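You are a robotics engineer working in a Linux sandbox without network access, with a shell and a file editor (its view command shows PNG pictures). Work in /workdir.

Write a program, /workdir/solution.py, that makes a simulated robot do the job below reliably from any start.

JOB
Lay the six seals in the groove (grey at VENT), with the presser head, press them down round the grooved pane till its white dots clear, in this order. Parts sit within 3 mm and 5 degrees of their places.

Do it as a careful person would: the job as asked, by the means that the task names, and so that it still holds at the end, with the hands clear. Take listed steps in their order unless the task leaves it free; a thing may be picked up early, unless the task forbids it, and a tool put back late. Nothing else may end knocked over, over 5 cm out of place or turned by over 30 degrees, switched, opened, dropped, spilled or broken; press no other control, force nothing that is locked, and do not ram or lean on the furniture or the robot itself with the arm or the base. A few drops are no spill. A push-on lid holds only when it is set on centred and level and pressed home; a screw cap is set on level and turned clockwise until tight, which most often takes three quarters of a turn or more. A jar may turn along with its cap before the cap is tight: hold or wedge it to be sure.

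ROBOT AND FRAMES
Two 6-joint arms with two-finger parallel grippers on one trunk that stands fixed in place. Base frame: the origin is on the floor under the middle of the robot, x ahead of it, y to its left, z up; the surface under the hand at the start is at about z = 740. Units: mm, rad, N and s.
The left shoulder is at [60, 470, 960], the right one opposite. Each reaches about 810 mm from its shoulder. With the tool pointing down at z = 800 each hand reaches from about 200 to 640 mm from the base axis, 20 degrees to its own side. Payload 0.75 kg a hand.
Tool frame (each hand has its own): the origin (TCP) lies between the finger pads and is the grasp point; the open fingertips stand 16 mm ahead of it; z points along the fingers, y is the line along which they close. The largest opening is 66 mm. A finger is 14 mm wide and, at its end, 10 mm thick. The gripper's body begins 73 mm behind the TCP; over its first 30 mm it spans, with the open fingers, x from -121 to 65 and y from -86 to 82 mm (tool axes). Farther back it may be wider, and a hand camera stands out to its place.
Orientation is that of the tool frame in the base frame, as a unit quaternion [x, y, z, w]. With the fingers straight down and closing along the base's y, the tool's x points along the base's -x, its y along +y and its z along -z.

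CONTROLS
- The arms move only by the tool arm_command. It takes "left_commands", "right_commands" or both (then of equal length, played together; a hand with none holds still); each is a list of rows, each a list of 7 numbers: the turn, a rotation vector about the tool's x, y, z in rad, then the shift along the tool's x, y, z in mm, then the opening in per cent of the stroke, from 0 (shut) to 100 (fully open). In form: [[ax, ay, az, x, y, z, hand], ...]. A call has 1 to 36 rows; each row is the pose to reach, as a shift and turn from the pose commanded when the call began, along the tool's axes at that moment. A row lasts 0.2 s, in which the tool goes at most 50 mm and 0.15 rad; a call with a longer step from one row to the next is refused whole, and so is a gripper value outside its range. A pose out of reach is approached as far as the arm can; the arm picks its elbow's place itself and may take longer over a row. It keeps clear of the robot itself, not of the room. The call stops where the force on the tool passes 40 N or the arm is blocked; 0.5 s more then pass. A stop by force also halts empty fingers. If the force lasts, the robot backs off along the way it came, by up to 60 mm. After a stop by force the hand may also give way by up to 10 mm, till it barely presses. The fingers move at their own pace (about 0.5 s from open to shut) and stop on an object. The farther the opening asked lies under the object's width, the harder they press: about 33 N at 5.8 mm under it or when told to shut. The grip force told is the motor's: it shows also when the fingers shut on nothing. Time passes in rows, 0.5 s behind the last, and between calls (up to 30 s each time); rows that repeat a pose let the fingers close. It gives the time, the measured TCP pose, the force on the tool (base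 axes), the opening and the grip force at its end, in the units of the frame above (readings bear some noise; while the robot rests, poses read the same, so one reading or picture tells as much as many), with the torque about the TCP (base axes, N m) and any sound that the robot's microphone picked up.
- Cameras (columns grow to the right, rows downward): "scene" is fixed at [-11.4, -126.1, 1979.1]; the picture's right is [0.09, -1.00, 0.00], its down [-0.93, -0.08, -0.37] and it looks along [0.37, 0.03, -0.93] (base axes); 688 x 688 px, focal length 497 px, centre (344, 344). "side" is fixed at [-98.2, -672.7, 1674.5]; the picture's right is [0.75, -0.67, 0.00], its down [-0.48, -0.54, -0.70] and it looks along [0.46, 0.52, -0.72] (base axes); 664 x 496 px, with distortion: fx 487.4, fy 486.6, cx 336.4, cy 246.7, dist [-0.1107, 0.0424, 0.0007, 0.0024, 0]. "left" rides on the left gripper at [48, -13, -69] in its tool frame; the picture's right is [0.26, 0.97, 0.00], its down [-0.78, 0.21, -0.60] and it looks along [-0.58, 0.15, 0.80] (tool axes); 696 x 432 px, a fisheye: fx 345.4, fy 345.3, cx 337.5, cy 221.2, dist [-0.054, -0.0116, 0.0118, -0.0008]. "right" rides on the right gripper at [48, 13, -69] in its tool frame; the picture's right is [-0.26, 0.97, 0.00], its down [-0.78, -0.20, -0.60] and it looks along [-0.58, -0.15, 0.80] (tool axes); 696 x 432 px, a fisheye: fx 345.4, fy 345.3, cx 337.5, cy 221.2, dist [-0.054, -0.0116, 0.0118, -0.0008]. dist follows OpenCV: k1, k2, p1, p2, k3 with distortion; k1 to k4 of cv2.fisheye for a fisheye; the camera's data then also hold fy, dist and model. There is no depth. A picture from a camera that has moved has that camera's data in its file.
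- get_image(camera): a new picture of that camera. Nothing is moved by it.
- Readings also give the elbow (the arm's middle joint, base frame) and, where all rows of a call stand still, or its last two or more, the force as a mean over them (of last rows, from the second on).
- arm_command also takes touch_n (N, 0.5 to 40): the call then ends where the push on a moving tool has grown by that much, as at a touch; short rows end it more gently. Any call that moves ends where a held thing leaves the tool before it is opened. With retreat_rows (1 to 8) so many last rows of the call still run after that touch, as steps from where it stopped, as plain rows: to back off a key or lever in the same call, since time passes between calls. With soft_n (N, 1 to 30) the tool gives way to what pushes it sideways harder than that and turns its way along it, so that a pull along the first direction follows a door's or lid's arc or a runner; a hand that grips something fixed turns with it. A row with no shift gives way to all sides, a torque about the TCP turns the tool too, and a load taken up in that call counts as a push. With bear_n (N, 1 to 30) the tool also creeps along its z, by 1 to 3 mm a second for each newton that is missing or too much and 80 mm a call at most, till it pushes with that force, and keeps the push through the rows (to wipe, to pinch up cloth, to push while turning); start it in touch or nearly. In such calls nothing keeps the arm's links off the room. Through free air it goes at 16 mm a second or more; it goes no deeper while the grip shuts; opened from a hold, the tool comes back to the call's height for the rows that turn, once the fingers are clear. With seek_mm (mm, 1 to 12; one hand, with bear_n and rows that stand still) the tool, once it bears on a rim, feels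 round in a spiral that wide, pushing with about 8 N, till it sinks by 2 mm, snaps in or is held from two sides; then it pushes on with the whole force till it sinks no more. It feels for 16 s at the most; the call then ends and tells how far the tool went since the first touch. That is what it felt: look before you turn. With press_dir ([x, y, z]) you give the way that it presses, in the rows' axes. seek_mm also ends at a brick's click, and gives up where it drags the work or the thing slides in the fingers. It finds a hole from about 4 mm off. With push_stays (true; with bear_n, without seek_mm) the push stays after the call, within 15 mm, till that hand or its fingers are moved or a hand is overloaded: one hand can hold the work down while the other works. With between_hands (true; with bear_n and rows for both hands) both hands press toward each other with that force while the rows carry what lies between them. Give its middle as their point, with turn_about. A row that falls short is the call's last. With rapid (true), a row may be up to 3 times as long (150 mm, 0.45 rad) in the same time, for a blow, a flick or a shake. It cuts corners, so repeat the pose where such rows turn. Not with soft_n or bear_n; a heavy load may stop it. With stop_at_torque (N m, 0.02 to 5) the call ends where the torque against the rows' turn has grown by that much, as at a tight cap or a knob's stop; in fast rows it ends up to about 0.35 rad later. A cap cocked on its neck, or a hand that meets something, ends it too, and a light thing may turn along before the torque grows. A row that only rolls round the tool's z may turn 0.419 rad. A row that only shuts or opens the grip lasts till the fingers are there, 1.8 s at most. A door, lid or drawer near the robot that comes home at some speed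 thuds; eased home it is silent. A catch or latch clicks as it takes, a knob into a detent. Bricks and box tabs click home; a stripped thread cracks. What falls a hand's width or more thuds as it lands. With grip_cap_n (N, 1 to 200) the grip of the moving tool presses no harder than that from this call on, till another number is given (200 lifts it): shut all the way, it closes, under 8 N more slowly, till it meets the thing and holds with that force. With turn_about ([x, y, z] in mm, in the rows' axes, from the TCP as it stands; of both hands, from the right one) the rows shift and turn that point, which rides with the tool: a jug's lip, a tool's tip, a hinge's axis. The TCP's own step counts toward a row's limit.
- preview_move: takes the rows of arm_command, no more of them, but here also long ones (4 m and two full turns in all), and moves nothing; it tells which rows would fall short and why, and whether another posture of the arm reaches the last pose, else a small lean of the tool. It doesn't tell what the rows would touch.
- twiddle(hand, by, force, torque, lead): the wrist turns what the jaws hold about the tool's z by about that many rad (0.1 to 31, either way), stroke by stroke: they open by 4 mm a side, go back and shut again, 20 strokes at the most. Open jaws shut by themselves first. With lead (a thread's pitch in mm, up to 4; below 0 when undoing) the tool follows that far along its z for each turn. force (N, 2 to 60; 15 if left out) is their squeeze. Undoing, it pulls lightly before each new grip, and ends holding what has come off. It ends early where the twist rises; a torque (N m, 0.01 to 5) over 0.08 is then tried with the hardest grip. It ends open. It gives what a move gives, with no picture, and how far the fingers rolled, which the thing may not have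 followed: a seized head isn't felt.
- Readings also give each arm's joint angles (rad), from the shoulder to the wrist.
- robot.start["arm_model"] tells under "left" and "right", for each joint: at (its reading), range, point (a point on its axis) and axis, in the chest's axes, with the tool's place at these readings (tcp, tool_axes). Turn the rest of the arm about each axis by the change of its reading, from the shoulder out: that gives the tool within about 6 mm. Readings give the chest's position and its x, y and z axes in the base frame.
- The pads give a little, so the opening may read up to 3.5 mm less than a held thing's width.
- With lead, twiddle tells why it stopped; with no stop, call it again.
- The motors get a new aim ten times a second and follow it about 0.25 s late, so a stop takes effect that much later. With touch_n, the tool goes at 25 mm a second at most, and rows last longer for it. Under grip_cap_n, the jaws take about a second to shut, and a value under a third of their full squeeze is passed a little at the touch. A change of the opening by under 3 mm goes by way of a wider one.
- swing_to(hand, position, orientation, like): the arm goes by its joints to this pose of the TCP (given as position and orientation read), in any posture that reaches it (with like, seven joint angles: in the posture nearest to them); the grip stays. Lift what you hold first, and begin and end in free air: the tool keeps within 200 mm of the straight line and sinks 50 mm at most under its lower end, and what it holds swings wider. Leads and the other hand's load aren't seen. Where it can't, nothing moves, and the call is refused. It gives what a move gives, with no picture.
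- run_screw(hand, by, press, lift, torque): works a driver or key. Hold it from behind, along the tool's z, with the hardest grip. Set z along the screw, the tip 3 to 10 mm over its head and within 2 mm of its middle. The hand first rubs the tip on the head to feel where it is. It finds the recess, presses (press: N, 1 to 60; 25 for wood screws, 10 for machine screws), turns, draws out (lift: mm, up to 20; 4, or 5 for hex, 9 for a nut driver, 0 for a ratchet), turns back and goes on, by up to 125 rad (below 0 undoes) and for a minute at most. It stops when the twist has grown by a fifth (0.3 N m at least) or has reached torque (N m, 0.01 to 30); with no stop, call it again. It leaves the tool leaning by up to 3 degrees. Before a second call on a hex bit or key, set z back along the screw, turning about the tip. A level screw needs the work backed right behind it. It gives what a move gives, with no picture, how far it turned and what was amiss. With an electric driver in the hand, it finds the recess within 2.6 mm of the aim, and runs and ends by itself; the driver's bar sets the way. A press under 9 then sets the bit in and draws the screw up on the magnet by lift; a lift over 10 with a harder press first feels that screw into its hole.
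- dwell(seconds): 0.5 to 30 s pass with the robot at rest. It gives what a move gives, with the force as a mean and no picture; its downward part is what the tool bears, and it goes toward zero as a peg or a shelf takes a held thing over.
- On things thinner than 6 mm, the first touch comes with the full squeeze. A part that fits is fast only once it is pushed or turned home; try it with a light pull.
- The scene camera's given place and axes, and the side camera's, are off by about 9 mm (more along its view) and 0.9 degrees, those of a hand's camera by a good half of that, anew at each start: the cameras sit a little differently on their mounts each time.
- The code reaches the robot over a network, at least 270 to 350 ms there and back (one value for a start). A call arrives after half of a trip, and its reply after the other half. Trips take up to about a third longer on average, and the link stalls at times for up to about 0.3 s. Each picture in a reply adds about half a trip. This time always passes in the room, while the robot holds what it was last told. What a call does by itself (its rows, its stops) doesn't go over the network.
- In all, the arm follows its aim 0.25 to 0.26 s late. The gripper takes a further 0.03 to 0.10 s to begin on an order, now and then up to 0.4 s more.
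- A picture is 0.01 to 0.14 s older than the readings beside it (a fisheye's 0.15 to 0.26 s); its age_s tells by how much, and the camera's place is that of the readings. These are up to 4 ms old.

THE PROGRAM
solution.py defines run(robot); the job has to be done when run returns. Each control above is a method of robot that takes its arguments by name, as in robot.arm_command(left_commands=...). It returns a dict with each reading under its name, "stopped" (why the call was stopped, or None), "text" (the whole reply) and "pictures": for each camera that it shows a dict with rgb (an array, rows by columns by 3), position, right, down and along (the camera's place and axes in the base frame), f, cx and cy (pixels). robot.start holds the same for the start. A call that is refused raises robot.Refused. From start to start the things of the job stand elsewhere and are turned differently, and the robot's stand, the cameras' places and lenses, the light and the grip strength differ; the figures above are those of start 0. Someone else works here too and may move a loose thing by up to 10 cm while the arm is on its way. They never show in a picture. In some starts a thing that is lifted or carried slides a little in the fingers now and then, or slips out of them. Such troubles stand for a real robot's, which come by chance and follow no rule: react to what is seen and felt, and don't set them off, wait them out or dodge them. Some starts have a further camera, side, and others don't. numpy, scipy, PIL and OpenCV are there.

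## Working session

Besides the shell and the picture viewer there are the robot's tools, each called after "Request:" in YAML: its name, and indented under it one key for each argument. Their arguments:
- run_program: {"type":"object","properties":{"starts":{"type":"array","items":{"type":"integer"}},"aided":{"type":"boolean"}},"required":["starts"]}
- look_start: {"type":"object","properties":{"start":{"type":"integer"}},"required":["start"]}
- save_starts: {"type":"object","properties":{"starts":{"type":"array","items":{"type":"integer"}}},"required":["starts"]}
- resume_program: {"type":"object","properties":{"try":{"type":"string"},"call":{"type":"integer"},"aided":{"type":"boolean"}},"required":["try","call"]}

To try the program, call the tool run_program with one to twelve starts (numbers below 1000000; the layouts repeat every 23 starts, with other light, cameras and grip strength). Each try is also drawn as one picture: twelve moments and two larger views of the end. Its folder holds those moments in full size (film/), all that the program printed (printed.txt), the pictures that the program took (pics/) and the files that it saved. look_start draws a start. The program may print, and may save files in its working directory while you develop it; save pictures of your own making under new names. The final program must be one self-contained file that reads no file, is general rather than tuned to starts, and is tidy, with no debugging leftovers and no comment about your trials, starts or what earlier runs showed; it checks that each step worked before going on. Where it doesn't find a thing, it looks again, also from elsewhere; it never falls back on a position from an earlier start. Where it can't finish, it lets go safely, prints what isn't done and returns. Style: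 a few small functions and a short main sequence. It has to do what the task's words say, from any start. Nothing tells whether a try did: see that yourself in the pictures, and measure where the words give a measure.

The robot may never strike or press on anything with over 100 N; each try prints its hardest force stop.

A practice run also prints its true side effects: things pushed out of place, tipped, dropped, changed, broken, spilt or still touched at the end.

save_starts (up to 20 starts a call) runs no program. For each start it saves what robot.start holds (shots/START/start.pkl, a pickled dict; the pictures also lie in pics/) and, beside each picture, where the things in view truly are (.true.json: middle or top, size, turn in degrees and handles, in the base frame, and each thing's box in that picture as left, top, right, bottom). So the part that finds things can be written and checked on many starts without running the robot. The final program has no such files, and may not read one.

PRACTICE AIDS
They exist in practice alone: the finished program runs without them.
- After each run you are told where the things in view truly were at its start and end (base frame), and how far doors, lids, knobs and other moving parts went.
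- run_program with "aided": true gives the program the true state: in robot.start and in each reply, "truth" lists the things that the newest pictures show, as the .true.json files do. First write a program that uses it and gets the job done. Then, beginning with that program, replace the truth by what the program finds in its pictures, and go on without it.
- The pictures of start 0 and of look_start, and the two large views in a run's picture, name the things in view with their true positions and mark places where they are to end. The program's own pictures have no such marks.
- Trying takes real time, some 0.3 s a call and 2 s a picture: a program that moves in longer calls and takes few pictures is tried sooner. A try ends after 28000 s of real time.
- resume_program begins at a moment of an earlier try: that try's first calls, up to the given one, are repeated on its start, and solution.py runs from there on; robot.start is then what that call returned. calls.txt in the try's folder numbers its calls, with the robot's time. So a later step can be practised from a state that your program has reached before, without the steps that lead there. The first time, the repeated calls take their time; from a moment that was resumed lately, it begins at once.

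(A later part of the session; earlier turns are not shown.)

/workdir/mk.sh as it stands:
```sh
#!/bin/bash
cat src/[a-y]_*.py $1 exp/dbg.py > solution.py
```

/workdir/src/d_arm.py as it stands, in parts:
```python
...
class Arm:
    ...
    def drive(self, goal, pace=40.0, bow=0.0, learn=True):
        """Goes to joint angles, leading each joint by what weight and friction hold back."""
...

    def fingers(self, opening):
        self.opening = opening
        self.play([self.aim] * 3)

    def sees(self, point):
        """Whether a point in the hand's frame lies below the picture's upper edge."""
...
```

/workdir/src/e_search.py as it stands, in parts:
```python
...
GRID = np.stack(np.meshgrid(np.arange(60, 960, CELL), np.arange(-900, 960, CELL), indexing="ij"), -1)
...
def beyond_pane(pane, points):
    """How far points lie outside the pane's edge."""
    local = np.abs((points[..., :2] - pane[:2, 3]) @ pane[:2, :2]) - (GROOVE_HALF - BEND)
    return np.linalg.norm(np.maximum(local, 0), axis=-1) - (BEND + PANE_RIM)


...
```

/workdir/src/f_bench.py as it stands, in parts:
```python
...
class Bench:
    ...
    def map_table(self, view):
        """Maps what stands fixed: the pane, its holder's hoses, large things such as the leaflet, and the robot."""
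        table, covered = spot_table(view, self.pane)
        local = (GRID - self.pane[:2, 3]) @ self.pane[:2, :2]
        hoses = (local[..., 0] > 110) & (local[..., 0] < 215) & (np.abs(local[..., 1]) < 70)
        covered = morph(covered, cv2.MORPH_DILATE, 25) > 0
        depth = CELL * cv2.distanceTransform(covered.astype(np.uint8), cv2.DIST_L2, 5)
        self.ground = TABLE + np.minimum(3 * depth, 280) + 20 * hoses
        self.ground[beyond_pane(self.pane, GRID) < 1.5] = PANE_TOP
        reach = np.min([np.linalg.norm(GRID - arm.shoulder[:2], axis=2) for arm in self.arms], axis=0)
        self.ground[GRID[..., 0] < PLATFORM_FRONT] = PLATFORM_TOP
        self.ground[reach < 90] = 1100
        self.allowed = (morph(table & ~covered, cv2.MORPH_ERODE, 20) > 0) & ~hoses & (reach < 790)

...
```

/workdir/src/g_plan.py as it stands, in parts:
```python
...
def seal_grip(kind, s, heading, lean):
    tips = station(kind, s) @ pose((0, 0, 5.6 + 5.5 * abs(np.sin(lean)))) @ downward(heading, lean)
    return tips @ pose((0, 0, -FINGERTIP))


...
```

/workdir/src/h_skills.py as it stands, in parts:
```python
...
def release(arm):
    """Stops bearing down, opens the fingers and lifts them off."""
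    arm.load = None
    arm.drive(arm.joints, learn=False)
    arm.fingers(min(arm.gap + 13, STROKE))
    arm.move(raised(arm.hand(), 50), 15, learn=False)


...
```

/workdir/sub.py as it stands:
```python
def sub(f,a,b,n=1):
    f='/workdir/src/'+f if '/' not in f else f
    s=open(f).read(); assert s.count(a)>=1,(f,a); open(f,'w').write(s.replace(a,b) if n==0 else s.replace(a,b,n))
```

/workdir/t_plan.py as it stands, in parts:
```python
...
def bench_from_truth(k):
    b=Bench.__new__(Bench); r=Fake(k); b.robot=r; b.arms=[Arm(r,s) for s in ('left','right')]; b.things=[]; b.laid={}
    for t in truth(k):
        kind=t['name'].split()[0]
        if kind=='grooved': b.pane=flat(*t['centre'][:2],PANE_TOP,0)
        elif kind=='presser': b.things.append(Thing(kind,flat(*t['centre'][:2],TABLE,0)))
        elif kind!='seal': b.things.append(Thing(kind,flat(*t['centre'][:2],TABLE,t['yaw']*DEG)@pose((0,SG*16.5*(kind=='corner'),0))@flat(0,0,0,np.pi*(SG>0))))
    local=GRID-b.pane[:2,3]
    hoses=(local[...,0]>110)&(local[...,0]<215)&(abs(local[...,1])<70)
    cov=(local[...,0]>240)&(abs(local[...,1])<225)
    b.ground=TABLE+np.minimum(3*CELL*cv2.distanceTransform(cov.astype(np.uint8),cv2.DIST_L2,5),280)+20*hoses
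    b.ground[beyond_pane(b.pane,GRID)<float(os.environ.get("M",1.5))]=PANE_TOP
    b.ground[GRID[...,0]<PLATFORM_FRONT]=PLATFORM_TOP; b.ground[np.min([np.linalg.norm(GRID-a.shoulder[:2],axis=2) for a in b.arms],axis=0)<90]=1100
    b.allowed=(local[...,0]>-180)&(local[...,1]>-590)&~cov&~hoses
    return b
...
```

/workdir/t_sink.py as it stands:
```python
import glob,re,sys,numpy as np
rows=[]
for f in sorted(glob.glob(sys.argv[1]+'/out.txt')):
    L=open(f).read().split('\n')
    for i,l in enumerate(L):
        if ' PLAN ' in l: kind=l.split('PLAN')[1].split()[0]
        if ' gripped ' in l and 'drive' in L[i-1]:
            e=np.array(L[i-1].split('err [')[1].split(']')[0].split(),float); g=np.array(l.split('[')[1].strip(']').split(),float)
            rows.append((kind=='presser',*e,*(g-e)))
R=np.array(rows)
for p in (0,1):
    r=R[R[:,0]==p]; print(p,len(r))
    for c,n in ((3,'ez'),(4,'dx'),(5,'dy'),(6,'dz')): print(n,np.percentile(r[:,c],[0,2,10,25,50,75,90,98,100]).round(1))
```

```bash
cd /workdir && python3 - <<'E'
from sub import sub
sub('d_arm.py','''    def fingers(self, opening):
        self.opening = opening
''','''    def fingers(self, opening):
        """Stops leading the joints, so that the hand neither bears down nor creeps, and sets the opening."""
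        self.drive(self.joints, learn=False)
        self.opening = opening
''')
sub('h_skills.py','''    """Stops bearing down, opens the fingers and lifts them off."""
    arm.load = None
    arm.drive(arm.joints, learn=False)
''','''    """Opens the fingers and lifts them off."""
    arm.load = None
''')
sub('g_plan.py','5.6 + 5.5 *','5.8 + 5.5 *')
sub('f_bench.py','beyond_pane(self.pane, GRID) < 1.5]','beyond_pane(self.pane, GRID) < 4]')
E
sed -i 's/os.environ.get("M",1.5)/os.environ.get("M",4)/' t_plan.py
grep -E "SEATED" runs/034_start5[58]/out.txt runs/034_start60/out.txt | awk '$6>1.5' | cut -c1-190; ./mk.sh exp/none.py
```

```text
runs/034_start55/out.txt:#131 t284 [v41] SEATED 2 3.01 [3.01 0.13 0.11] TRUE [391.0, 373.0, 774.0] yaw 45.0 tilt 0 z [766.0, 781.0]
runs/034_start58/out.txt:#88 t198 [v30] SEATED 1 7.57 [7.57 0.28 0.35] TRUE [507.0, 76.0, 774.0] yaw -135.0 tilt 0 z [766.0, 781.0]
runs/034_start60/out.txt:#123 t247 [v37] SEATED 2 3.05 [3.05 0.18 0.16] TRUE [391.0, 444.0, 774.0] yaw 45.0 tilt 0 z [766.0, 781.0]
runs/034_start60/out.txt:#125 t250 [v39] SEATED 2 3.18 [3.18 0.15 0.72] TRUE [391.0, 444.0, 774.0] yaw 45.0 tilt 0 z [766.0, 781.0]
```

Request:
run_program:
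  starts: [63,64,65,66,67,68,69,70,71,72,73,75]
  aided: true

```text
start 63: the program ran to its end; ended at 899 s after 444 calls; force stops 0; side effects: none; picture: runs/035_start63/film.png
truly, at the start (base frame, mm): corner seal middle [564.0, -28.0, 748.0], turned 156.0 degrees; corner seal middle [588.0, 453.0, 748.0], turned -45.0 degrees; corner seal middle [410.0, 399.0, 748.0], turned -111.0 degrees; corner seal middle [331.0, -7.0, 748.0], turned 131.0 degrees; straight seal middle [403.0, -138.0, 748.0], turned -22.0 degrees; vent seal middle [401.0, 594.0, 748.0], turned 61.0 degrees; presser head middle [655.0, -128.0, 769.0], turned 78.0 degrees; grooved pane middle [449.0, 189.0, 766.0], turned -90.0 degrees; seal leaflet middle [795.0, 174.0, 873.0], turned -93.0 degrees
truly, at the end (base frame, mm): corner seal middle [391.0, 76.0, 774.0], turned 135.0 degrees; corner seal middle [391.0, 303.0, 774.0], turned 44.0 degrees; corner seal middle [507.0, 302.0, 774.0], turned -45.0 degrees; corner seal middle [507.0, 77.0, 774.0], turned -135.0 degrees; straight seal middle [539.0, 188.0, 774.0], turned -90.0 degrees; vent seal middle [359.0, 189.0, 774.0], turned -90.0 degrees; presser head middle [657.0, -129.0, 769.0], turned 78.0 degrees; grooved pane middle [449.0, 189.0, 766.0], turned -90.0 degrees

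start 64: the program ran to its end; ended at 290 s after 149 calls; force stops 0; side effects: none; picture: runs/035_start64/film.png
truly, at the start (base frame, mm): corner seal middle [463.0, 51.0, 748.0], turned -7.0 degrees; corner seal middle [524.0, 537.0, 748.0], turned 131.0 degrees; corner seal middle [387.0, 481.0, 748.0], turned -113.0 degrees; corner seal middle [327.0, 23.0, 748.0], turned 125.0 degrees; straight seal middle [354.0, -138.0, 748.0], turned 117.0 degrees; vent seal middle [247.0, 610.0, 748.0], turned -114.0 degrees; presser head middle [626.0, -73.0, 769.0], turned -50.0 degrees; grooved pane middle [378.0, 260.0, 766.0], turned -90.0 degrees
truly, at the end (base frame, mm): corner seal middle [463.0, 51.0, 748.0], turned -7.0 degrees; corner seal middle [321.0, 374.0, 774.0], turned 45.0 degrees; corner seal middle [436.0, 373.0, 774.0], turned -45.0 degrees; corner seal middle [437.0, 147.0, 774.0], turned -134.0 degrees; straight seal middle [354.0, -138.0, 748.0], turned 117.0 degrees; vent seal middle [247.0, 610.0, 748.0], turned -114.0 degrees; presser head middle [626.0, -73.0, 769.0], turned -50.0 degrees; grooved pane middle [378.0, 260.0, 766.0], turned -90.0 degrees
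Trouble in seal_pane: the corner is not where it was
Trouble in seal_pane: a pose is beyond the left arm's reach
Trouble in seal_pane: a pose is beyond the left arm's reach
Trouble in seal_pane: a pose is beyond the left arm's reach
Trouble in seal_pane: a pose is beyond the left arm's reach
Trouble in seal_pane: a pose is beyond the left arm's reach
Trouble in seal_pane: a pose is beyond the left arm's reach
Trouble in seal_pane: a pose is beyond the left arm's reach
Trouble in seal_pane: a pose is beyond the left arm's reach
Trouble in seal_pane: a pose is beyond the left arm's reach
Trouble in seal_pane: a pose is beyond the left arm's reach
Trouble in seal_pane: a pose is beyond the left arm's reach
Not done: of six seals, 3 are laid and 0 are pressed down.

start 65: the program ran to its end; ended at 686 s after 317 calls; force stops 0; side effects: none; picture: runs/035_start65/film.png
truly, at the start (base frame, mm): corner seal middle [555.0, 16.0, 748.0], turned -8.0 degrees; corner seal middle [514.0, 450.0, 748.0], turned 76.0 degrees; corner seal middle [327.0, 412.0, 748.0], turned -124.0 degrees; corner seal middle [315.0, -11.0, 748.0], turned 57.0 degrees; straight seal middle [292.0, -143.0, 748.0], turned 141.0 degrees; vent seal middle [320.0, 532.0, 748.0], turned 81.0 degrees; presser head middle [430.0, -41.0, 769.0], turned -74.0 degrees; grooved pane middle [413.0, 225.0, 766.0], turned -90.0 degrees
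truly, at the end (base frame, mm): corner seal middle [355.0, 112.0, 774.0], turned 135.0 degrees; corner seal middle [472.0, 112.0, 774.0], turned -135.0 degrees; corner seal middle [356.0, 339.0, 774.0], turned 44.0 degrees; corner seal middle [472.0, 337.0, 774.0], turned -46.0 degrees; straight seal middle [504.0, 224.0, 774.0], turned 90.0 degrees; vent seal middle [323.0, 224.0, 774.0], turned -90.0 degrees; presser head middle [430.0, -42.0, 769.0], turned -73.0 degrees; grooved pane middle [413.0, 225.0, 766.0], turned -90.0 degrees

start 66: the program ran to its end; ended at 745 s after 376 calls; force stops 0; side effects: none; picture: runs/035_start66/film.png
truly, at the start (base frame, mm): corner seal middle [408.0, 77.0, 748.0], turned 148.0 degrees; corner seal middle [527.0, 635.0, 748.0], turned 110.0 degrees; corner seal middle [353.0, 534.0, 748.0], turned 174.0 degrees; corner seal middle [336.0, 7.0, 748.0], turned 144.0 degrees; straight seal middle [321.0, -79.0, 748.0], turned -22.0 degrees; vent seal middle [271.0, 632.0, 748.0], turned 16.0 degrees; presser head middle [457.0, -56.0, 769.0], turned -58.0 degrees; grooved pane middle [343.0, 295.0, 766.0], turned -90.0 degrees; seal leaflet middle [691.0, 295.0, 873.0], turned -90.0 degrees
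truly, at the end (base frame, mm): corner seal middle [284.0, 408.0, 774.0], turned 45.0 degrees; corner seal middle [401.0, 409.0, 774.0], turned -45.0 degrees; corner seal middle [284.0, 183.0, 774.0], turned 135.0 degrees; corner seal middle [401.0, 182.0, 774.0], turned -135.0 degrees; straight seal middle [433.0, 294.0, 774.0], turned -90.0 degrees; vent seal middle [253.0, 295.0, 774.0], turned -90.0 degrees; presser head middle [458.0, -54.0, 769.0], turned -60.0 degrees; grooved pane middle [343.0, 295.0, 766.0], turned -90.0 degrees
Trouble in seal_pane: the corner is not where it was

start 67: the program ran to its end; ended at 752 s after 379 calls; force stops 0; side effects: none; picture: runs/035_start67/film.png
truly, at the start (base frame, mm): corner seal middle [451.0, 66.0, 748.0], turned -72.0 degrees; corner seal middle [538.0, 515.0, 748.0], turned -23.0 degrees; corner seal middle [330.0, 504.0, 748.0], turned 17.0 degrees; corner seal middle [275.0, 151.0, 748.0], turned 105.0 degrees; straight seal middle [337.0, -12.0, 748.0], turned 34.0 degrees; vent seal middle [345.0, 648.0, 748.0], turned -123.0 degrees; presser head middle [594.0, -32.0, 769.0], turned -162.0 degrees; grooved pane middle [413.0, 295.0, 766.0], turned -90.0 degrees; seal leaflet middle [762.0, 295.0, 873.0], turned -90.0 degrees
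truly, at the end (base frame, mm): corner seal middle [472.0, 408.0, 774.0], turned -45.0 degrees; corner seal middle [471.0, 183.0, 774.0], turned -135.0 degrees; corner seal middle [355.0, 408.0, 774.0], turned 45.0 degrees; corner seal middle [355.0, 182.0, 774.0], turned 135.0 degrees; straight seal middle [504.0, 295.0, 774.0], turned 90.0 degrees; vent seal middle [324.0, 296.0, 774.0], turned 90.0 degrees; presser head middle [594.0, -31.0, 769.0], turned -160.0 degrees; grooved pane middle [413.0, 295.0, 766.0], turned -90.0 degrees
Trouble in seal_pane: the corner is not where it was

start 68: the program ran to its end; ended at 903 s after 436 calls; force stops 0; side effects: none; picture: runs/035_start68/film.png
truly, at the start (base frame, mm): corner seal middle [523.0, -36.0, 748.0], turned 50.0 degrees; corner seal middle [544.0, 406.0, 748.0], turned -157.0 degrees; corner seal middle [351.0, 413.0, 748.0], turned 108.0 degrees; corner seal middle [386.0, -51.0, 748.0], turned 43.0 degrees; straight seal middle [382.0, -173.0, 748.0], turned -104.0 degrees; vent seal middle [425.0, 536.0, 748.0], turned -42.0 degrees; presser head middle [585.0, -132.0, 769.0], turned -81.0 degrees; grooved pane middle [449.0, 189.0, 766.0], turned -90.0 degrees
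truly, at the end (base frame, mm): corner seal middle [391.0, 76.0, 774.0], turned 136.0 degrees; corner seal middle [507.0, 302.0, 774.0], turned -45.0 degrees; corner seal middle [507.0, 76.0, 774.0], turned -135.0 degrees; corner seal middle [391.0, 303.0, 774.0], turned 45.0 degrees; straight seal middle [538.0, 190.0, 774.0], turned -90.0 degrees; vent seal middle [359.0, 190.0, 774.0], turned 90.0 degrees; presser head middle [586.0, -130.0, 769.0], turned -80.0 degrees; grooved pane middle [449.0, 189.0, 766.0], turned -90.0 degrees

start 69: the program ran to its end; ended at 873 s after 431 calls; force stops 0; side effects: none; picture: runs/035_start69/film.png
truly, at the start (base frame, mm): corner seal middle [556.0, 27.0, 748.0], turned 130.0 degrees; corner seal middle [505.0, 501.0, 748.0], turned 41.0 degrees; corner seal middle [365.0, 410.0, 748.0], turned 9.0 degrees; corner seal middle [391.0, 53.0, 748.0], turned 145.0 degrees; straight seal middle [358.0, -142.0, 748.0], turned 15.0 degrees; vent seal middle [450.0, 635.0, 748.0], turned -10.0 degrees; presser head middle [539.0, -106.0, 769.0], turned -65.0 degrees; grooved pane middle [449.0, 260.0, 766.0], turned -90.0 degrees
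truly, at the end (base frame, mm): corner seal middle [390.0, 373.0, 774.0], turned 45.0 degrees; corner seal middle [507.0, 373.0, 774.0], turned -45.0 degrees; corner seal middle [390.0, 148.0, 774.0], turned 135.0 degrees; corner seal middle [506.0, 147.0, 774.0], turned -136.0 degrees; straight seal middle [539.0, 260.0, 774.0], turned 90.0 degrees; vent seal middle [358.0, 261.0, 774.0], turned 90.0 degrees; presser head middle [542.0, -106.0, 769.0], turned -66.0 degrees; grooved pane middle [449.0, 260.0, 766.0], turned -90.0 degrees
Trouble in seal_pane: the straight is not where it was

start 70: the program ran to its end; ended at 810 s after 395 calls; force stops 0; side effects: none; picture: runs/035_start70/film.png
truly, at the start (base frame, mm): corner seal middle [545.0, 45.0, 748.0], turned 163.0 degrees; corner seal middle [520.0, 470.0, 748.0], turned -126.0 degrees; corner seal middle [346.0, 445.0, 748.0], turned -155.0 degrees; corner seal middle [414.0, -38.0, 748.0], turned 159.0 degrees; straight seal middle [349.0, -124.0, 748.0], turned 178.0 degrees; vent seal middle [409.0, 608.0, 748.0], turned -33.0 degrees; presser head middle [616.0, -58.0, 769.0], turned -143.0 degrees; grooved pane middle [449.0, 260.0, 766.0], turned -90.0 degrees; seal leaflet middle [797.0, 260.0, 873.0], turned -90.0 degrees
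truly, at the end (base frame, mm): corner seal middle [390.0, 373.0, 774.0], turned 45.0 degrees; corner seal middle [507.0, 373.0, 774.0], turned -45.0 degrees; corner seal middle [391.0, 146.0, 774.0], turned 135.0 degrees; corner seal middle [507.0, 147.0, 774.0], turned -135.0 degrees; straight seal middle [539.0, 260.0, 774.0], turned -90.0 degrees; vent seal middle [359.0, 260.0, 774.0], turned 90.0 degrees; presser head middle [617.0, -57.0, 769.0], turned -140.0 degrees; grooved pane middle [449.0, 260.0, 766.0], turned -90.0 degrees

start 71: the program ran to its end; ended at 761 s after 376 calls; force stops 0; side effects: none; picture: runs/035_start71/film.png
truly, at the start (base frame, mm): corner seal middle [496.0, 29.0, 748.0], turned -114.0 degrees; corner seal middle [534.0, 474.0, 748.0], turned 145.0 degrees; corner seal middle [335.0, 448.0, 748.0], turned 92.0 degrees; corner seal middle [327.0, 121.0, 748.0], turned 98.0 degrees; straight seal middle [420.0, -39.0, 748.0], turned 125.0 degrees; vent seal middle [431.0, 641.0, 748.0], turned 131.0 degrees; presser head middle [593.0, -90.0, 769.0], turned -41.0 degrees; grooved pane middle [449.0, 260.0, 766.0], turned -90.0 degrees; seal leaflet middle [797.0, 260.0, 873.0], turned -90.0 degrees
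truly, at the end (base frame, mm): corner seal middle [391.0, 147.0, 774.0], turned 135.0 degrees; corner seal middle [507.0, 147.0, 774.0], turned -135.0 degrees; corner seal middle [507.0, 373.0, 774.0], turned -45.0 degrees; corner seal middle [391.0, 374.0, 774.0], turned 45.0 degrees; straight seal middle [539.0, 260.0, 774.0], turned 90.0 degrees; vent seal middle [359.0, 260.0, 774.0], turned -90.0 degrees; presser head middle [594.0, -88.0, 769.0], turned -42.0 degrees; grooved pane middle [449.0, 260.0, 766.0], turned -90.0 degrees
Trouble in seal_pane: the corner is not where it was

start 72: the program ran to its end; ended at 1140 s after 546 calls; force stops 1, the hardest at 40 N; side effects: none; picture: runs/035_start72/film.png
truly, at the start (base frame, mm): corner seal middle [573.0, 12.0, 748.0], turned 154.0 degrees; corner seal middle [537.0, 403.0, 748.0], turned -30.0 degrees; corner seal middle [328.0, 356.0, 748.0], turned 20.0 degrees; corner seal middle [383.0, -59.0, 748.0], turned -158.0 degrees; straight seal middle [376.0, -176.0, 748.0], turned 9.0 degrees; vent seal middle [387.0, 489.0, 748.0], turned 119.0 degrees; presser head middle [663.0, -163.0, 769.0], turned 118.0 degrees; grooved pane middle [449.0, 189.0, 766.0], turned -90.0 degrees
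truly, at the end (base frame, mm): corner seal middle [391.0, 76.0, 774.0], turned 135.0 degrees; corner seal middle [507.0, 303.0, 774.0], turned -45.0 degrees; corner seal middle [507.0, 76.0, 774.0], turned -134.0 degrees; corner seal middle [391.0, 303.0, 774.0], turned 44.0 degrees; straight seal middle [539.0, 189.0, 774.0], turned 90.0 degrees; vent seal middle [359.0, 189.0, 774.0], turned -90.0 degrees; presser head middle [665.0, -161.0, 769.0], turned 112.0 degrees; grooved pane middle [449.0, 189.0, 766.0], turned -90.0 degrees
Trouble in seal_pane: the fingers missed the corner
Trouble in seal_pane: the left arm is held back
Trouble in seal_pane: the left hand does not get to its place
Trouble in seal_pane: stopped in row 5 (left hand): the force on the tool passed its limit at 40 N (the readings are from after the stop); the commanded pose is now the measured one
Trouble in seal_pane: the corner can't be drawn out from under the pane
Trouble in seal_pane: the presser has slid in the fingers

start 73: the program ran to its end; ended at 888 s after 424 calls; force stops 0; side effects: none; picture: runs/035_start73/film.png
truly, at the start (base frame, mm): corner seal middle [526.0, 41.0, 748.0], turned -46.0 degrees; corner seal middle [531.0, 570.0, 748.0], turned -83.0 degrees; corner seal middle [325.0, 495.0, 748.0], turned 137.0 degrees; corner seal middle [320.0, 82.0, 748.0], turned 72.0 degrees; straight seal middle [399.0, -51.0, 748.0], turned -125.0 degrees; vent seal middle [288.0, 606.0, 748.0], turned 130.0 degrees; presser head middle [496.0, -88.0, 769.0], turned 27.0 degrees; grooved pane middle [413.0, 295.0, 766.0], turned -90.0 degrees
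truly, at the end (base frame, mm): corner seal middle [356.0, 183.0, 774.0], turned 135.0 degrees; corner seal middle [471.0, 409.0, 774.0], turned -45.0 degrees; corner seal middle [355.0, 408.0, 774.0], turned 45.0 degrees; corner seal middle [471.0, 182.0, 774.0], turned -136.0 degrees; straight seal middle [504.0, 296.0, 774.0], turned -90.0 degrees; vent seal middle [323.0, 296.0, 774.0], turned -90.0 degrees; presser head middle [497.0, -85.0, 769.0], turned 26.0 degrees; grooved pane middle [413.0, 295.0, 766.0], turned -90.0 degrees

start 75: the program ran to its end; ended at 882 s after 420 calls; force stops 0; side effects: none; picture: runs/035_start75/film.png
truly, at the start (base frame, mm): corner seal middle [532.0, -30.0, 748.0], turned 150.0 degrees; corner seal middle [606.0, 520.0, 748.0], turned 71.0 degrees; corner seal middle [457.0, 425.0, 748.0], turned 174.0 degrees; corner seal middle [372.0, 34.0, 748.0], turned -158.0 degrees; straight seal middle [430.0, -92.0, 748.0], turned -169.0 degrees; vent seal middle [418.0, 599.0, 748.0], turned -38.0 degrees; presser head middle [627.0, -113.0, 769.0], turned 141.0 degrees; grooved pane middle [449.0, 260.0, 766.0], turned -90.0 degrees; seal leaflet middle [797.0, 260.0, 873.0], turned -90.0 degrees
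truly, at the end (base frame, mm): corner seal middle [391.0, 373.0, 774.0], turned 45.0 degrees; corner seal middle [507.0, 148.0, 774.0], turned -135.0 degrees; corner seal middle [391.0, 147.0, 774.0], turned 135.0 degrees; corner seal middle [507.0, 373.0, 774.0], turned -46.0 degrees; straight seal middle [539.0, 260.0, 774.0], turned -90.0 degrees; vent seal middle [358.0, 261.0, 774.0], turned 90.0 degrees; presser head middle [626.0, -110.0, 769.0], turned 143.0 degrees; grooved pane middle [449.0, 260.0, 766.0], turned -90.0 degrees
```

```bash
cd /workdir; python3 t_sink.py 'runs/035_*'; sed -n '/=== SLOT 3/,$p' runs/035_start64/out.txt | cut -c1-230 | head -50; tail -12 runs/035_start64/out.txt | cut -c1-200
```

```text
0 83
ez [-8.4 -1.2 -0.5 -0.2 -0.1  0.2  1.   3.   3.5]
dx [-1.5 -1.3 -0.7 -0.2  0.2  0.7  1.2  2.1  3.2]
dy [-2.2 -2.1 -1.5 -0.9 -0.2  0.3  0.9  2.   2.8]
dz [-2.8 -2.6 -1.5 -0.7 -0.   0.8  1.1  2.2  5.4]
1 32
ez [-2.4 -1.7 -0.8 -0.3 -0.1  0.3  0.6  2.5  3.9]
dx [-1.8 -1.4 -0.4  0.   0.2  0.6  1.4  1.9  2. ]
dy [-2.  -1.9 -1.5 -0.6  0.   0.7  0.9  1.4  1.7]
dz [-4.2 -2.2 -0.6  0.1  1.   2.1  2.4  2.6  2.7]
#138 t271  === SLOT 3
#138 t271  TROUBLE a pose is beyond the left arm's reach
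#139 t276     drive l [102. 754. 985.] bow 0 err [ 0.3 -3.  -5.4] [-1.3 -0.5  0.3] way [-2023  -607   218   216   -90 -2786] dq [-5 10  9 12  3 -3] lag [  0 -32   0 -14  -9   5] F [ 3 12  2] w 66.10
#140 t276  survey [('corner', [465.0, 57.0, 740.0]), ('vent', [249.0, 609.0, 740.0]), ('straight', [351.0, -135.0, 740.0]), ('presser', [627.0, -75.0, 740.0])] {}
#140 t276  === SLOT 3
#140 t276  TROUBLE a pose is beyond the left arm's reach
#141 t276  survey [('corner', [465.0, 57.0, 740.0]), ('vent', [249.0, 609.0, 740.0]), ('straight', [351.0, -135.0, 740.0]), ('presser', [627.0, -75.0, 740.0])] {}
#141 t276  === SLOT 3
#141 t276  TROUBLE a pose is beyond the left arm's reach
#142 t276  survey [('corner', [465.0, 57.0, 740.0]), ('vent', [249.0, 609.0, 740.0]), ('straight', [351.0, -135.0, 740.0]), ('presser', [627.0, -75.0, 740.0])] {}
#142 t276  === SLOT 3
#142 t276  TROUBLE a pose is beyond the left arm's reach
#143 t276  survey [('corner', [465.0, 57.0, 740.0]), ('vent', [249.0, 609.0, 740.0]), ('straight', [351.0, -135.0, 740.0]), ('presser', [624.0, -72.0, 740.0])] {}
#143 t276  === SLOT 3
#143 t276  TROUBLE a pose is beyond the left arm's reach
#144 t276  survey [('corner', [465.0, 57.0, 740.0]), ('vent', [249.0, 609.0, 740.0]), ('straight', [351.0, -135.0, 740.0]), ('presser', [627.0, -75.0, 740.0])] {}
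#144 t276  === SLOT 3
#144 t276  TROUBLE a pose is beyond the left arm's reach
#145 t276  survey [('corner', [465.0, 57.0, 740.0]), ('vent', [249.0, 609.0, 740.0]), ('straight', [351.0, -135.0, 740.0]), ('presser', [624.0, -72.0, 740.0])] {}
#145 t276  === SLOT 3
#145 t276  TROUBLE a pose is beyond the left arm's reach
#146 t276  survey [('corner', [465.0, 57.0, 740.0]), ('vent', [249.0, 609.0, 740.0]), ('straight', [351.0, -135.0, 740.0]), ('presser', [627.0, -75.0, 740.0])] {}
#146 t276  === SLOT 3
#146 t276  TROUBLE a pose is beyond the left arm's reach
#147 t276  survey [('corner', [465.0, 57.0, 740.0]), ('vent', [249.0, 609.0, 740.0]), ('straight', [351.0, -135.0, 740.0]), ('presser', [627.0, -75.0, 740.0])] {}
#147 t276  === SLOT 3
#147 t276  TROUBLE a pose is beyond the left arm's reach
#148 t276  survey [('corner', [465.0, 57.0, 740.0]), ('vent', [249.0, 609.0, 740.0]), ('straight', [351.0, -135.0, 740.0]), ('presser', [627.0, -75.0, 740.0])] {}
#148 t276  === SLOT 3
#148 t276  TROUBLE a pose is beyond the left arm's reach
#149 t276  survey [('corner', [465.0, 57.0, 740.0]), ('vent', [249.0, 609.0, 740.0]), ('straight', [351.0, -135.0, 740.0]), ('presser', [627.0, -75.0, 740.0])] {}
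#149 t276  === SLOT 3
#149 t276  TROUBLE a pose is beyond the left arm's reach
#146 t276  survey [('corner', [465.0, 57.0, 740.0]), ('vent', [249.0, 609.0, 740.0]), ('straight', [351.0, -135.0, 740.0]), ('presser', [627.0, -75.0, 740.0])] {}
#146 t276  === SLOT 3
#146 t276  TROUBLE a pose is beyond the left arm's reach
#147 t276  survey [('corner', [465.0, 57.0, 740.0]), ('vent', [249.0, 609.0, 740.0]), ('straight', [351.0, -135.0, 740.0]), ('presser', [627.0, -75.0, 740.0])] {}
#147 t276  === SLOT 3
#147 t276  TROUBLE a pose is beyond the left arm's reach
#148 t276  survey [('corner', [465.0, 57.0, 740.0]), ('vent', [249.0, 609.0, 740.0]), ('straight', [351.0, -135.0, 740.0]), ('presser', [627.0, -75.0, 740.0])] {}
#148 t276  === SLOT 3
#148 t276  TROUBLE a pose is beyond the left arm's reach
#149 t276  survey [('corner', [465.0, 57.0, 740.0]), ('vent', [249.0, 609.0, 740.0]), ('straight', [351.0, -135.0, 740.0]), ('presser', [627.0, -75.0, 740.0])] {}
#149 t276  === SLOT 3
#149 t276  TROUBLE a pose is beyond the left arm's reach
```

```bash
cd /workdir && grep -n TROUBLE runs/035_start72/out.txt | cut -c1-100; awk '/fingers missed/{print NR}' runs/035_start72/out.txt | head -1 | xargs -I{} sh -c 'sed -n "$(({}-16)),$(({}+80))p" runs/035_start72/out.txt' | cut -c1-230
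```

```text
155:#121 t237  TROUBLE the fingers missed the corner
158:#126 t252  TROUBLE the left arm is held back
195:#161 t326  TROUBLE the left hand does not get to its place
199:#165 t332  TROUBLE stopped in row 5 (left hand): the force on the tool passed its limit at 40 N 
245:#206 t425  TROUBLE the corner can't be drawn out from under the pane
475:#409 t858  TROUBLE the presser has slid in the fingers
#108 t218  === SLOT 2
#109 t221     drive l [501.  77. 831.] bow 0 err [  4.9  11.9 -11.2] [ 0.9 -0.6  2.2] way [ 131  225 -453 -437  281  774] dq [-11   4  32 -43 -33  50] lag [  8 -40 -63  37  92 -93] F [-12  12   1] w 65.80
#110 t221  spot [('corner', array([579.,  11., 740.]))]
#110 t221 [v36] measure corner 0.96 81 [-2.39  1.56  0.39 -0.   -0.    0.02] [576.28  12.84 740.4 ] TRUE [573.0, 12.0, 748.0] yaw 154.0 tilt 0 z [740.0, 755.0]
#110 t221  PLAN corner left 2.42 [-26.   5.  23.] lean 24.00 36.00 [382. 316. 766.]
#111 t225     drive l [556.  21. 797.] bow 0 err [6.4 3.2 2.4] [-0.4 -0.9  1. ] way [  10  381 -622   36  235  -37] dq [ -7  -5   5 -12 -17  14] lag [ 12 -35 -61  36  81 -77] F [-21  19   2] w 65.80
#112 t225 [v37] measure corner 0.90 82 [-0.33 -0.1   0.23  0.    0.    0.01] [575.89  12.76 740.63] TRUE [573.0, 12.0, 748.0] yaw 154.0 tilt 0 z [740.0, 755.0]
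#113 t226     drive l [555.  19. 791.] bow 0.00 err [5.9 1.6 1.5] [-0.8 -0.8  0.8] way [  8  18 -15   9  18  -6] dq [ -7  -1   3  -3 -20   8] lag [ 16 -36 -60  36  84 -72] F [-19  19   2] w 36.10
#114 t228     drive l [553.  16. 791.] bow 0.00 err [ 3.9 -1.1  1.3] [-0.9 -0.7  0.7] way [ 7  1 -3  3 20 -8] dq [ -2   0   1  -2 -20  12] lag [ 15 -37 -59  36  84 -76] F [-12  12   2] w 36.10
#115 t229     drive l [550.  17. 784.] bow 0.00 err [ 0.4  0.1 -5. ] [-0.5 -0.2  0.8] way [  2   0  -1   2  20 -12] dq [  0  -1  21  -3 -28  15] lag [ 13 -64 -74  37  92 -79] F [ 20 -19  -3] w 36.10
#116 t231     drive l [554.  13. 767.] bow 0.00 err [ 4.4 -3.7  4. ] [-1.3 -0.9  1. ] way [  0  45 -20   3 -16 -15] dq [  0   1  -9  -3 -20  20] lag [ 11 -38 -56  38  76 -84] F [-17  17   4] w 36.10
#117 t232     drive l [553.  13. 769.] bow 0.00 err [ 4.1 -3.8  5.8] [-1.3 -0.7  1. ] way [  0  -1   9   3  20 -20] dq [  0   1 -17  -1  -9  20] lag [ 11 -94 -32  37  72 -84] F [ 6 -5 -5] w 36.10
#118 t233     drive l [551.  15. 766.] bow 0.00 err [ 2.2 -2.3  2.6] [-1.  -0.3  1.1] way [  0  -1  17   1   9 -20] dq [  0   0  -4   1 -11  20] lag [ 11 -93 -32  33  74 -84] F [ 20 -20  -6] w 36.10
#119 t234     drive l [551.  16. 767.] bow 0.00 err [ 2.1 -1.6  4. ] [-0.6 -0.2  0.8] way [  0   0   4  -1  11 -20] dq [  0  -1 -10  -1   0  15] lag [ 11 -65 -24  32  63 -79] F [-16  13   2] w 36.10
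#120 t236     drive l [553.  14. 771.] bow 0.00 err [ 1.5 -1.7  3.5] [-0.6 -0.1  0.7] way [0 0 0 0 0 0] dq [  0   1 -12   2   3  12] lag [ 11 -66 -22  32  57 -72] F [-10   9   2] w 36.10
#121 t237  gripped 0.10 [ 4.67 -3.9   8.94]
#121 t237  TROUBLE the fingers missed the corner
#122 t238     drive l [554.  12. 773.] bow 0.00 err [ 0.6 -1.3  0.5] [-0.6  0.   0.7] way [0 0 0 0 0 0] dq [ 0  1 -1  3 -6 13] lag [ 11 -66 -32  31  66 -73] F [-6  5  0] w 0.10
#124 t242     drive l [554.  12. 828.] bow 0.00 err [-0.9  1.   3.7] [-0.9 -0.4  0.8] way [  0 -71 -28   0  98   1] dq [  0 -35  61   0 -43  15] lag [  11  -58 -100   34  106  -75] F [ 15 -16  -6] w 13.10
#126 t252  TROUBLE the left arm is held back
#127 t252  survey [('corner', [391.0, -57.0, 740.0]), ('corner', [575.0, 12.0, 740.0]), ('vent', [393.0, 486.0, 740.0]), ('straight', [381.0, -165.0, 740.0]), ('presser', [663.0, -156.0, 740.0])] {}
#127 t252  === SLOT 2
#129 t263     drive r [371. -76. 869.] bow 0 err [1.9 4.9 6.9] [ 0.5 -1.1 -0.4] way [1856  792 -690    1  -66  495] dq [  7  -4 -17 -10   3  17] lag [ 5  7  1 -1 -2  1] F [ -9 -12  -1] w 66.10
#130 t263  spot [('corner', array([392., -63., 740.]))]
#130 t263 [v38] measure corner 1.00 110 [-0.18  3.92  0.45  0.   -0.    0.05] [390.89 -59.45 740.46] TRUE [383.0, -59.0, 748.0] yaw -158.0 tilt 0 z [740.0, 755.0]
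#130 t263  PLAN corner right 3.00 [-0.  0. 22.] lean 0.00 36.00 [312.   3. 740.]
#131 t266     drive r [393. -69. 797.] bow 0 err [-3.1  2.5  2.4] [-0.1 -0.3  0.6] way [-35 188 -80   9 -94 -27] dq [ 9 -6  2 -5  1  2] lag [-6 10 -5  1 -1 -4] F [ -9 -11   3] w 66.10
#132 t266 [v39] measure corner 1.00 95 [-0.38  0.24  0.64  0.01 -0.    0.  ] [390.48 -59.22 741.14] TRUE [383.0, -59.0, 748.0] yaw -158.0 tilt 0 z [740.0, 755.0]
#133 t268     drive r [395. -70. 791.] bow 0.00 err [-0.3  1.3  1.8] [-0.3 -0.1  0.2] way [ -9  11   8   7 -21  -5] dq [  4   2 -10  -5  11   2] lag [ -7   5  17   3 -11  -4] F [1 3 4] w 36.00
#134 t269     drive r [395. -70. 791.] bow 0.00 err [0.  0.6 2.1] [ 0.3 -0.4  0. ] way [ -4  -2  10   5 -11  -2] dq [ 1 -7  6 -2 -6  2] lag [ -6 -32   8   2  -2  -5] F [10 12 -4] w 36.00
#135 t270     drive r [395. -71. 790.] bow 0.00 err [-0.  -0.5  1. ] [ 0.1 -0.2  0.1] way [-1  7 -6  2  6 -2] dq [ 0 -5  6 -2 -3  0] lag [-5 15 -6  3  6 -4] F [-7 -8  2] w 36.00
#136 t273     drive r [396. -72. 763.] bow 0.00 err [ 0.4 -0.7  0.3] [-0.1 -0.   0. ] way [  0  52  -1   2 -49   0] dq [-1  0  0 -2  3  0] lag [-2 12  3  4 -6  0] F [-3 -4  3] w 36.00
#137 t274     drive r [396. -72. 763.] bow 0.00 err [ 0.1 -0.1 -0.2] [-0.  0. -0.] way [0 0 0 0 0 0] dq [0 0 0 0 0 0] lag [ -2 -11   3   0  -1   0] F [ 3  2 -2] w 36.00
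#138 t275  gripped 11.60 [ 0.78 -0.94  0.23]
#139 t278     drive r [396. -72. 829.] bow 0.00 err [ 0.3  0.1 -0.6] [ 0.1 -0.1 -0.1] way [   0 -112  -31    0  143   -1] dq [ 0  1  1  0 -3  1] lag [ -2 -34  -3   1   6  -5] F [-1 -1 -7] w 11.50
#140 t278 [v40] held 1.00 42 [-3.03 -0.65  1.75 -0.02 -0.34  1.83]
#141 t282     drive r [312.   1. 829.] bow 0 err [ 0.1 -2.1 -1.4] [-0.4 -0.  -0.2] way [ 209   40  -78    7   50 1660] dq [ 0  0  5 -4  1  5] lag [ 1 11 -8  7  3 -2] F [ -7 -12   0] w 11.50
#142 t282 [v41] held 1.00 42 [-3.09 -0.66  1.78 -0.01 -0.27  1.9 ]
#143 t285     drive r [313.   4. 771.] bow 0.00 err [ 2.  -1.9 -1.1] [-0.3  0.  -0.3] way [   3   99   14    9 -122  -38] dq [-4  3 -2 -2  4  2] lag [ 5  8  8  7 -8 -8] F [-1 -3  3] w 11.50
#144 t287     drive r [313.   4. 762.] bow 0.00 err [ 1.5 -2.1  0.6] [-0.4  0.1 -0. ] way [  4  15   3   3 -24  -2] dq [-4 -1 -1 -2  8 -2] lag [  6  11   8   8 -13  -5] F [-3 -6  7] w 11.50
#145 t288     drive r [313.   4. 762.] bow 0.00 err [-0.1  0.3 -0.1] [0. 0. 0.] way [0 0 0 0 0 0] dq [ 0  1 -1  0  0  0] lag [ -1 -14   3   3  -2  -4] F [ 2  4 -2] w 11.50
#147 t293     drive r [313.   5. 814.] bow 0.00 err [0.5 1.5 1.6] [ 0.4 -0.2  0. ] way [  0 -84 -18   0 102   0] dq [ 0 -3  0  0 -6  0] lag [ -1 -33  -4   3   8  -3] F [ 1  2 -5] w 24.60
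#149 t300     drive r [ 223. -708.  982.] bow 0 err [-0.6  2.2 -7.4] [ 1.7 -0.3  0.3] way [-2049  -989   864    -5   126 -2089] dq [-12  14  12  22  -4 -24] lag [  9 -27  -5 -22   6  17] F [ 6 -9  1] w 24.60
#151 t310     drive l [294.  15. 853.] bow 0 err [ -2.8 -13.6  -8.6] [-1.   1.4  1.2] way [2625  909 -856  -40  -61  191] dq [  5  45 -51  33   1  15] lag [  8 -78  12  -1  55 -72] F [-7 15 -1] w 65.50
#152 t310  spot [('corner', array([320.,   9., 740.]))]
#152 t310 [v42] measure corner 1.00 110 [ 1.6   1.14 -0.83 -0.    0.    0.04] [321.73  10.1  739.16] TRUE [319.0, 10.0, 748.0] yaw 118.0 tilt 0 z [740.0, 755.0]
#152 t310  PLAN corner left 0.00 [-0.  0. 22.] lean 0.00 36.00 [382. 316. 766.]
#153 t312     drive l [312.  -1. 784.] bow 0 err [ 1.5 -4.8 -8.8] [1.  1.1 0.7] way [ -6 155 -76 -32 -74 -48] dq [ -2  50 -67  10  40   6] lag [  8 -92  53  -4  16 -70] F [-8 15  2] w 65.50
#154 t312 [v43] measure corner 1.00 99 [-0.46  0.6   0.85  0.   -0.   -0.  ] [321.28  10.68 740.05] TRUE [319.0, 10.0, 748.0] yaw 118.0 tilt 0 z [740.0, 755.0]
#155 t314     drive l [313.   1. 774.] bow 0.00 err [  3.1  -3.3 -13.6] [0.6 0.3 0.3] way [  3 -43  71 -14 -51  -5] dq [ -2  47 -43   0   7   3] lag [  14 -135   65    0   24  -66] F [ 10 -18  -4] w 35.60
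#156 t315     drive l [310.   6. 770.] bow 0.00 err [ -0.3   0.8 -18. ] [1.3 0.7 0.3] way [  2 -47  43   0  -7  -3] dq [  0  47 -25   0   4   5] lag [  13 -135   72    2   23  -68] F [  8 -15  -4] w 35.60
#157 t316     drive l [309.   7. 756.] bow 0.00 err [-1.4  1.9 -5.8] [1.3 0.9 0.4] way [  0   0  30   0 -55  -5] dq [ -1  22 -22   4  27   5] lag [ 11 -87  87  -2  -1 -68] F [-2  4 19] w 35.60
#158 t319     drive l [307.   9. 759.] bow 0.00 err [ -3.3   4.3 -29.1] [1.5 0.8 0.4] way [  1 -68  17  -4  24  -5] dq [  2  54   3   0 -28   8] lag [  12 -142   63   -2   38  -71] F [  9 -17  -7] w 35.60
#159 t321     drive l [306.  12. 763.] bow 0.00 err [ -4.3   7.1 -24.9] [2.3 1.5 0.3] way [ -2 -54  -3   0  28  -8] dq [-1 49 -2  4  0  3] lag [   8 -137   56   -4   33  -66] F [  8 -16  -6] w 35.60
#160 t323     drive l [306.  14. 762.] bow 0.00 err [ -4.5   9.  -26.2] [2.6 1.4 0.3] way [  1 -49   2  -4   0  -3] dq [-1 48  4  0 -1  5] lag [  11 -136   61   -4   31  -68] F [ 3 -7 -5] w 35.60
#161 t326     drive l [306.  12. 763.] bow 0.00 err [ -4.2   7.2 -24.7] [2.4 1.3 0.1] way [  1 -48  -4   0   1  -5] dq [ 0 49 -3  0  2  3] lag [  10 -137   56   -1   32  -66] F [ 5 -7 -5] w 35.60
#161 t326  TROUBLE the left hand does not get to its place
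#162 t327     drive l [304.  14. 756.] bow 0.00 err [-1.6  2.1 -6.9] [0.9 0.5 0.3] way [0 0 0 0 0 0] dq [ 1 16 -6  0  7  5] lag [ 10 -81  66  -1  22 -65] F [-8 20 15] w 35.60
#164 t330     drive l [304.  23. 780.] bow 0.00 err [ -5.    6.6 -26.6] [2.3 1.4 0. ] way [  0 -87 -13   0 100  -1] dq [ 1 49  4  3 -7  1] lag [   9 -136   50   -4   40  -64] F [  5 -10  -7] w 48.50
#165 t332  STOP stopped in row 5 (left hand): the force on the tool passed its limit at 40 N (the readings are from after the stop); the commanded pose is now the measured one [-9.4, 13.9, 2.2] [3.5, -4.1, 1.3]
#165 t332  TROUBLE stopped in row 5 (left hand): the force on the tool passed its limit at 40 N (the readings are from after the stop); the commanded pose is now the measured one
#166 t334     drive l [315.  70. 771.] bow 0.00 err [-9.3 11.3  0.8] [ 1.6  1.8 -4.2] way [0 0 0 0 0 0] dq [  4 -18  38  -2  22 -68] lag [  7 -45  21   0   7   8] F [  8 -12  -7] w 48.30
#168 t338     drive l [302.  83. 831.] bow 0.00 err [-10.   12.1   8.8] [ 1.4  1.5 -4.1] way [  0 -87 -20  -1 107   4] dq [  7 -39  47  -6  28 -62] lag [  4 -43   7   2   4   6] F [ 1  0 -7] w 61.10
#170 t346     drive l [118. 732. 974.] bow 0 err [  6.3 -23.  -15.7] [-3.6 -0.5 -4.6] way [-2390  -864   668   -33   -33   142] dq [ 25 -14  71  19   4 -60] lag [-17 -51  -6 -23  22   3] F [ 3 10  0] w 61.10
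#171 t346  survey [('corner', [330.0, 13.0, 740.0]), ('corner', [575.0, 12.0, 740.0]), ('vent', [393.0, 486.0, 740.0]), ('straight', [381.0, -165.0, 740.0]), ('presser', [663.0, -156.0, 740.0])] {}
#171 t346  === SLOT 2
#173 t359     drive l [313.  51. 870.] bow 0 err [ 4.1 13.7  8.2] [ 1.2 -0.3 -2.2] way [2416  817 -762  -20 -117 -147] dq [-14 -33  30 -17  18 -47] lag [ 7  3 -1 -1  6  9] F [-7 13  0] w 65.90
#174 t359  spot [('corner', array([330.,  15., 740.]))]
#174 t359 [v44] measure corner 1.00 110 [ 1.55 -4.04 -0.9  -0.    0.    0.06] [331.59  11.77 739.09] TRUE [329.0, 11.0, 748.0] yaw 107.0 tilt 0 z [740.0, 755.0]
#174 t359  PLAN corner left 0.00 [-0.  0. 22.] lean 0.00 36.00 [382. 316. 766.]
#175 t362     drive l [321.  11. 796.] bow 0 err [1.3 2.6 3.5] [ 0.9 -0.  -1.1] way [  24  242 -173   19  -85   48] dq [ -1  -2  -8  -9  24 -16] lag [  4  -4  13   8 -14  10] F [-8 15  2] w 65.90
#176 t362 [v45] measure corner 1.00 106 [-0.01 -0.17  0.1   0.   -0.    0.  ] [331.58  11.62 739.21] TRUE [329.0, 11.0, 748.0] yaw 107.0 tilt 0 z [740.0, 755.0]
#177 t364     drive l [322.   7. 790.] bow 0.00 err [ 2.1 -1.   3.1] [-0.3 -0.4 -0.3] way [  3  13   8   6 -34  20] dq [-1 -4 -4 -4  0 -5] lag [ 5 -2 24  9 -9 11] F [ 2 -3  4] w 36.10
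#178 t365     drive l [320.   8. 787.] bow 0.00 err [ 0.   0.3 -0.1] [-0.1 -0.3 -0.2] way [1 4 4 4 0 5] dq [ 1 -3  7 -4 -8 -1] lag [ 3 -1 15 11  2  9] F [ 3 -5  4] w 36.10
#179 t367     drive l [320.   7. 763.] bow 0.00 err [ 0.5 -0.8  2.2] [-0.1 -0.1  0. ] way [ -1  50  -2   4 -44   1] dq [ 0 -3 -3 -1  3  1] lag [-2  0 10  9 -8  7] F [-7  9  3] w 36.10
#180 t368     drive l [320.   7. 762.] bow 0.00 err [ 0.  -1.1  0.8] [-0.2  0.1  0. ] way [ 0  3  3  1 -3 -1] dq [ 0  0 -4  3  1 -1] lag [ 1 -2 23  6 -7  2] F [ 1 -2  4] w 36.10
#181 t369     drive l [319.   7. 761.] bow 0.00 err [-0.1  0.2 -0.3] [ 0.1  0.  -0.1] way [0 0 0 0 0 0] dq [ 0  0  0  0  0 -2] lag [  1 -25  15   5  -3   7] F [ 1 -4 -3] w 36.10
#182 t371  gripped 11.20 [ 0.43 -0.92  0.78]
#183 t373     drive l [319.   8. 830.] bow 0.00 err [-1.1  1.6 -0.9] [ 0.   0.1 -0.1] way [   0 -112  -33    0  145    0] dq [ 0 -5 13  1 -7 -2] lag [  1 -43  -4   4   8   7] F [-1  2 -7] w 11.20
#184 t373 [v46] held 0.99 78 [-0.66 -0.37 -0.68 -0.15  1.06  4.05]
#185 t377     drive l [403. 292. 830.] bow 0 err [ 1.4 -3.4 -0.4] [-0.8  0.   0.2] way [ -579  -436   781    -3  -347 -1662] dq [ 0  5 -7 16 -4 -8] lag [ -1 -37  18 -14   2  10] F [11 -6 -3] w 11.20
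#186 t377 [v47] held 0.97 77 [-0.32 -0.33 -0.51 -0.13  0.91  4.27]
#186 t377 [v48] pane 1.00 112 [ 0.3  -0.27  0.53 -0.   -0.    0.  ]
#187 t379     drive l [403. 293. 812.] bow 0.00 err [ 0.8 -1.9 -0.4] [-0.2 -0.1 -0.2] way [ -8  40  11   5 -39  62] dq [ 3  3 -4  2 -3 -3] lag [-4 -1 19 -8  2 16] F [ 2 -3  5] w 11.20
#188 t379 [v49] held 0.99 78 [-0.43 -0.35 -0.57 -0.2   0.95  4.18]
#188 t379 [v50] pane 0.99 104 [-0.42  0.11  0.07  0.    0.   -0.  ]
#189 t382     drive l [383. 314. 811.] bow 0.00 err [ 1.1 -0.9 -2.1] [-0.3  0.  -0.4] way [-26 -67 113  -3 -40 -25] dq [ -2   7  -2   7  -7 -13] lag [ -1 -40  19 -18   7  21] F [10 -7 -4] w 11.20
#190 t384     drive l [382. 315. 808.] bow 0.00 err [-0.5 -0.  -0.1] [0.  0.1 0.4] way [-1  5  5  0 -7  5] dq [1 0 1 0 0 7] lag [ -2  -2  16 -13   4  17] F [ 3 -2  6] w 11.20
#191 t385     drive l [381. 315. 796.] bow 0.00 err [-0.8  0.2 -0.4] [0.1 0.3 0.2] way [  0  29   3  -1 -30  -6] dq [ 0  2 -1  1  5  3] lag [  0  -4  18 -13  -1  10] F [-1  1  5] w 11.20
#192 t386     drive l [382. 315. 796.] bow 0.00 err [ 0.  -0.2 -0.7] [ 0.1  0.2 -0.1] way [ 0 -3  3 -1 -8 -3] dq [ 0  4 -3  1  3 -3] lag [  0 -41  20 -14  -1  15] F [ 8 -4 -4] w 11.20
#193 t387     drive l [384. 314. 791.] bow 0.00 err [ 1.5 -1.   3.7] [-0.2 -0.3  0. ] way [  0  20   5   0 -27   2] dq [ 0 -8 -4  1  6  0] lag [  0   4  22 -15  -5  20] F [-1  1 11] w 11.20
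#193 t387  OFF 1.10 [[-1.5, 1.0, 2.7], [-0.4, 1.8, 2.7], [1.0, 1.5, 3.1]] [-1.  1. 11.]
#194 t393  OFF 2.20 [[0.5, 0.0, -3.0], [0.4, -0.3, -2.4], [0.0, -0.5, -2.1]] [-2.  1.  7.]
#195 t394     drive l [382. 315. 786.] bow 0.00 err [-0.2 -0.   0.1] [0.1 0.  0.2] way [0 0 0 0 0 0] dq [ 1  0  0 -2  2  5] lag [ -1 -21  13 -11   3  12] F [-5  3 -1] w 11.10
#197 t398     drive l [381. 316. 836.] bow 0.00 err [-0.9  0.8 -0.9] [0.2 0.1 0.1] way [   0 -122  -29   -4  151    6] dq [ 0  1  2 -3  0  4] lag [  0 -40   5 -13   8  16] F [-2  1 -8] w 24.40
#199 t407     drive l [428. 248. 854.] bow 0 err [2.1 1.2 1.9] [ 0.3 -0.7  0.2] way [ 191  449 -759 -221  773 4604] dq [-1 -3 -2 -9  0  7] lag [ 4 -3  9 -7  8 14] F [-14  10   1] w 66.10
#200 t407 [v51] pane 1.00 65 [ 0.04  0.6   0.34  0.   -0.   -0.  ]
```

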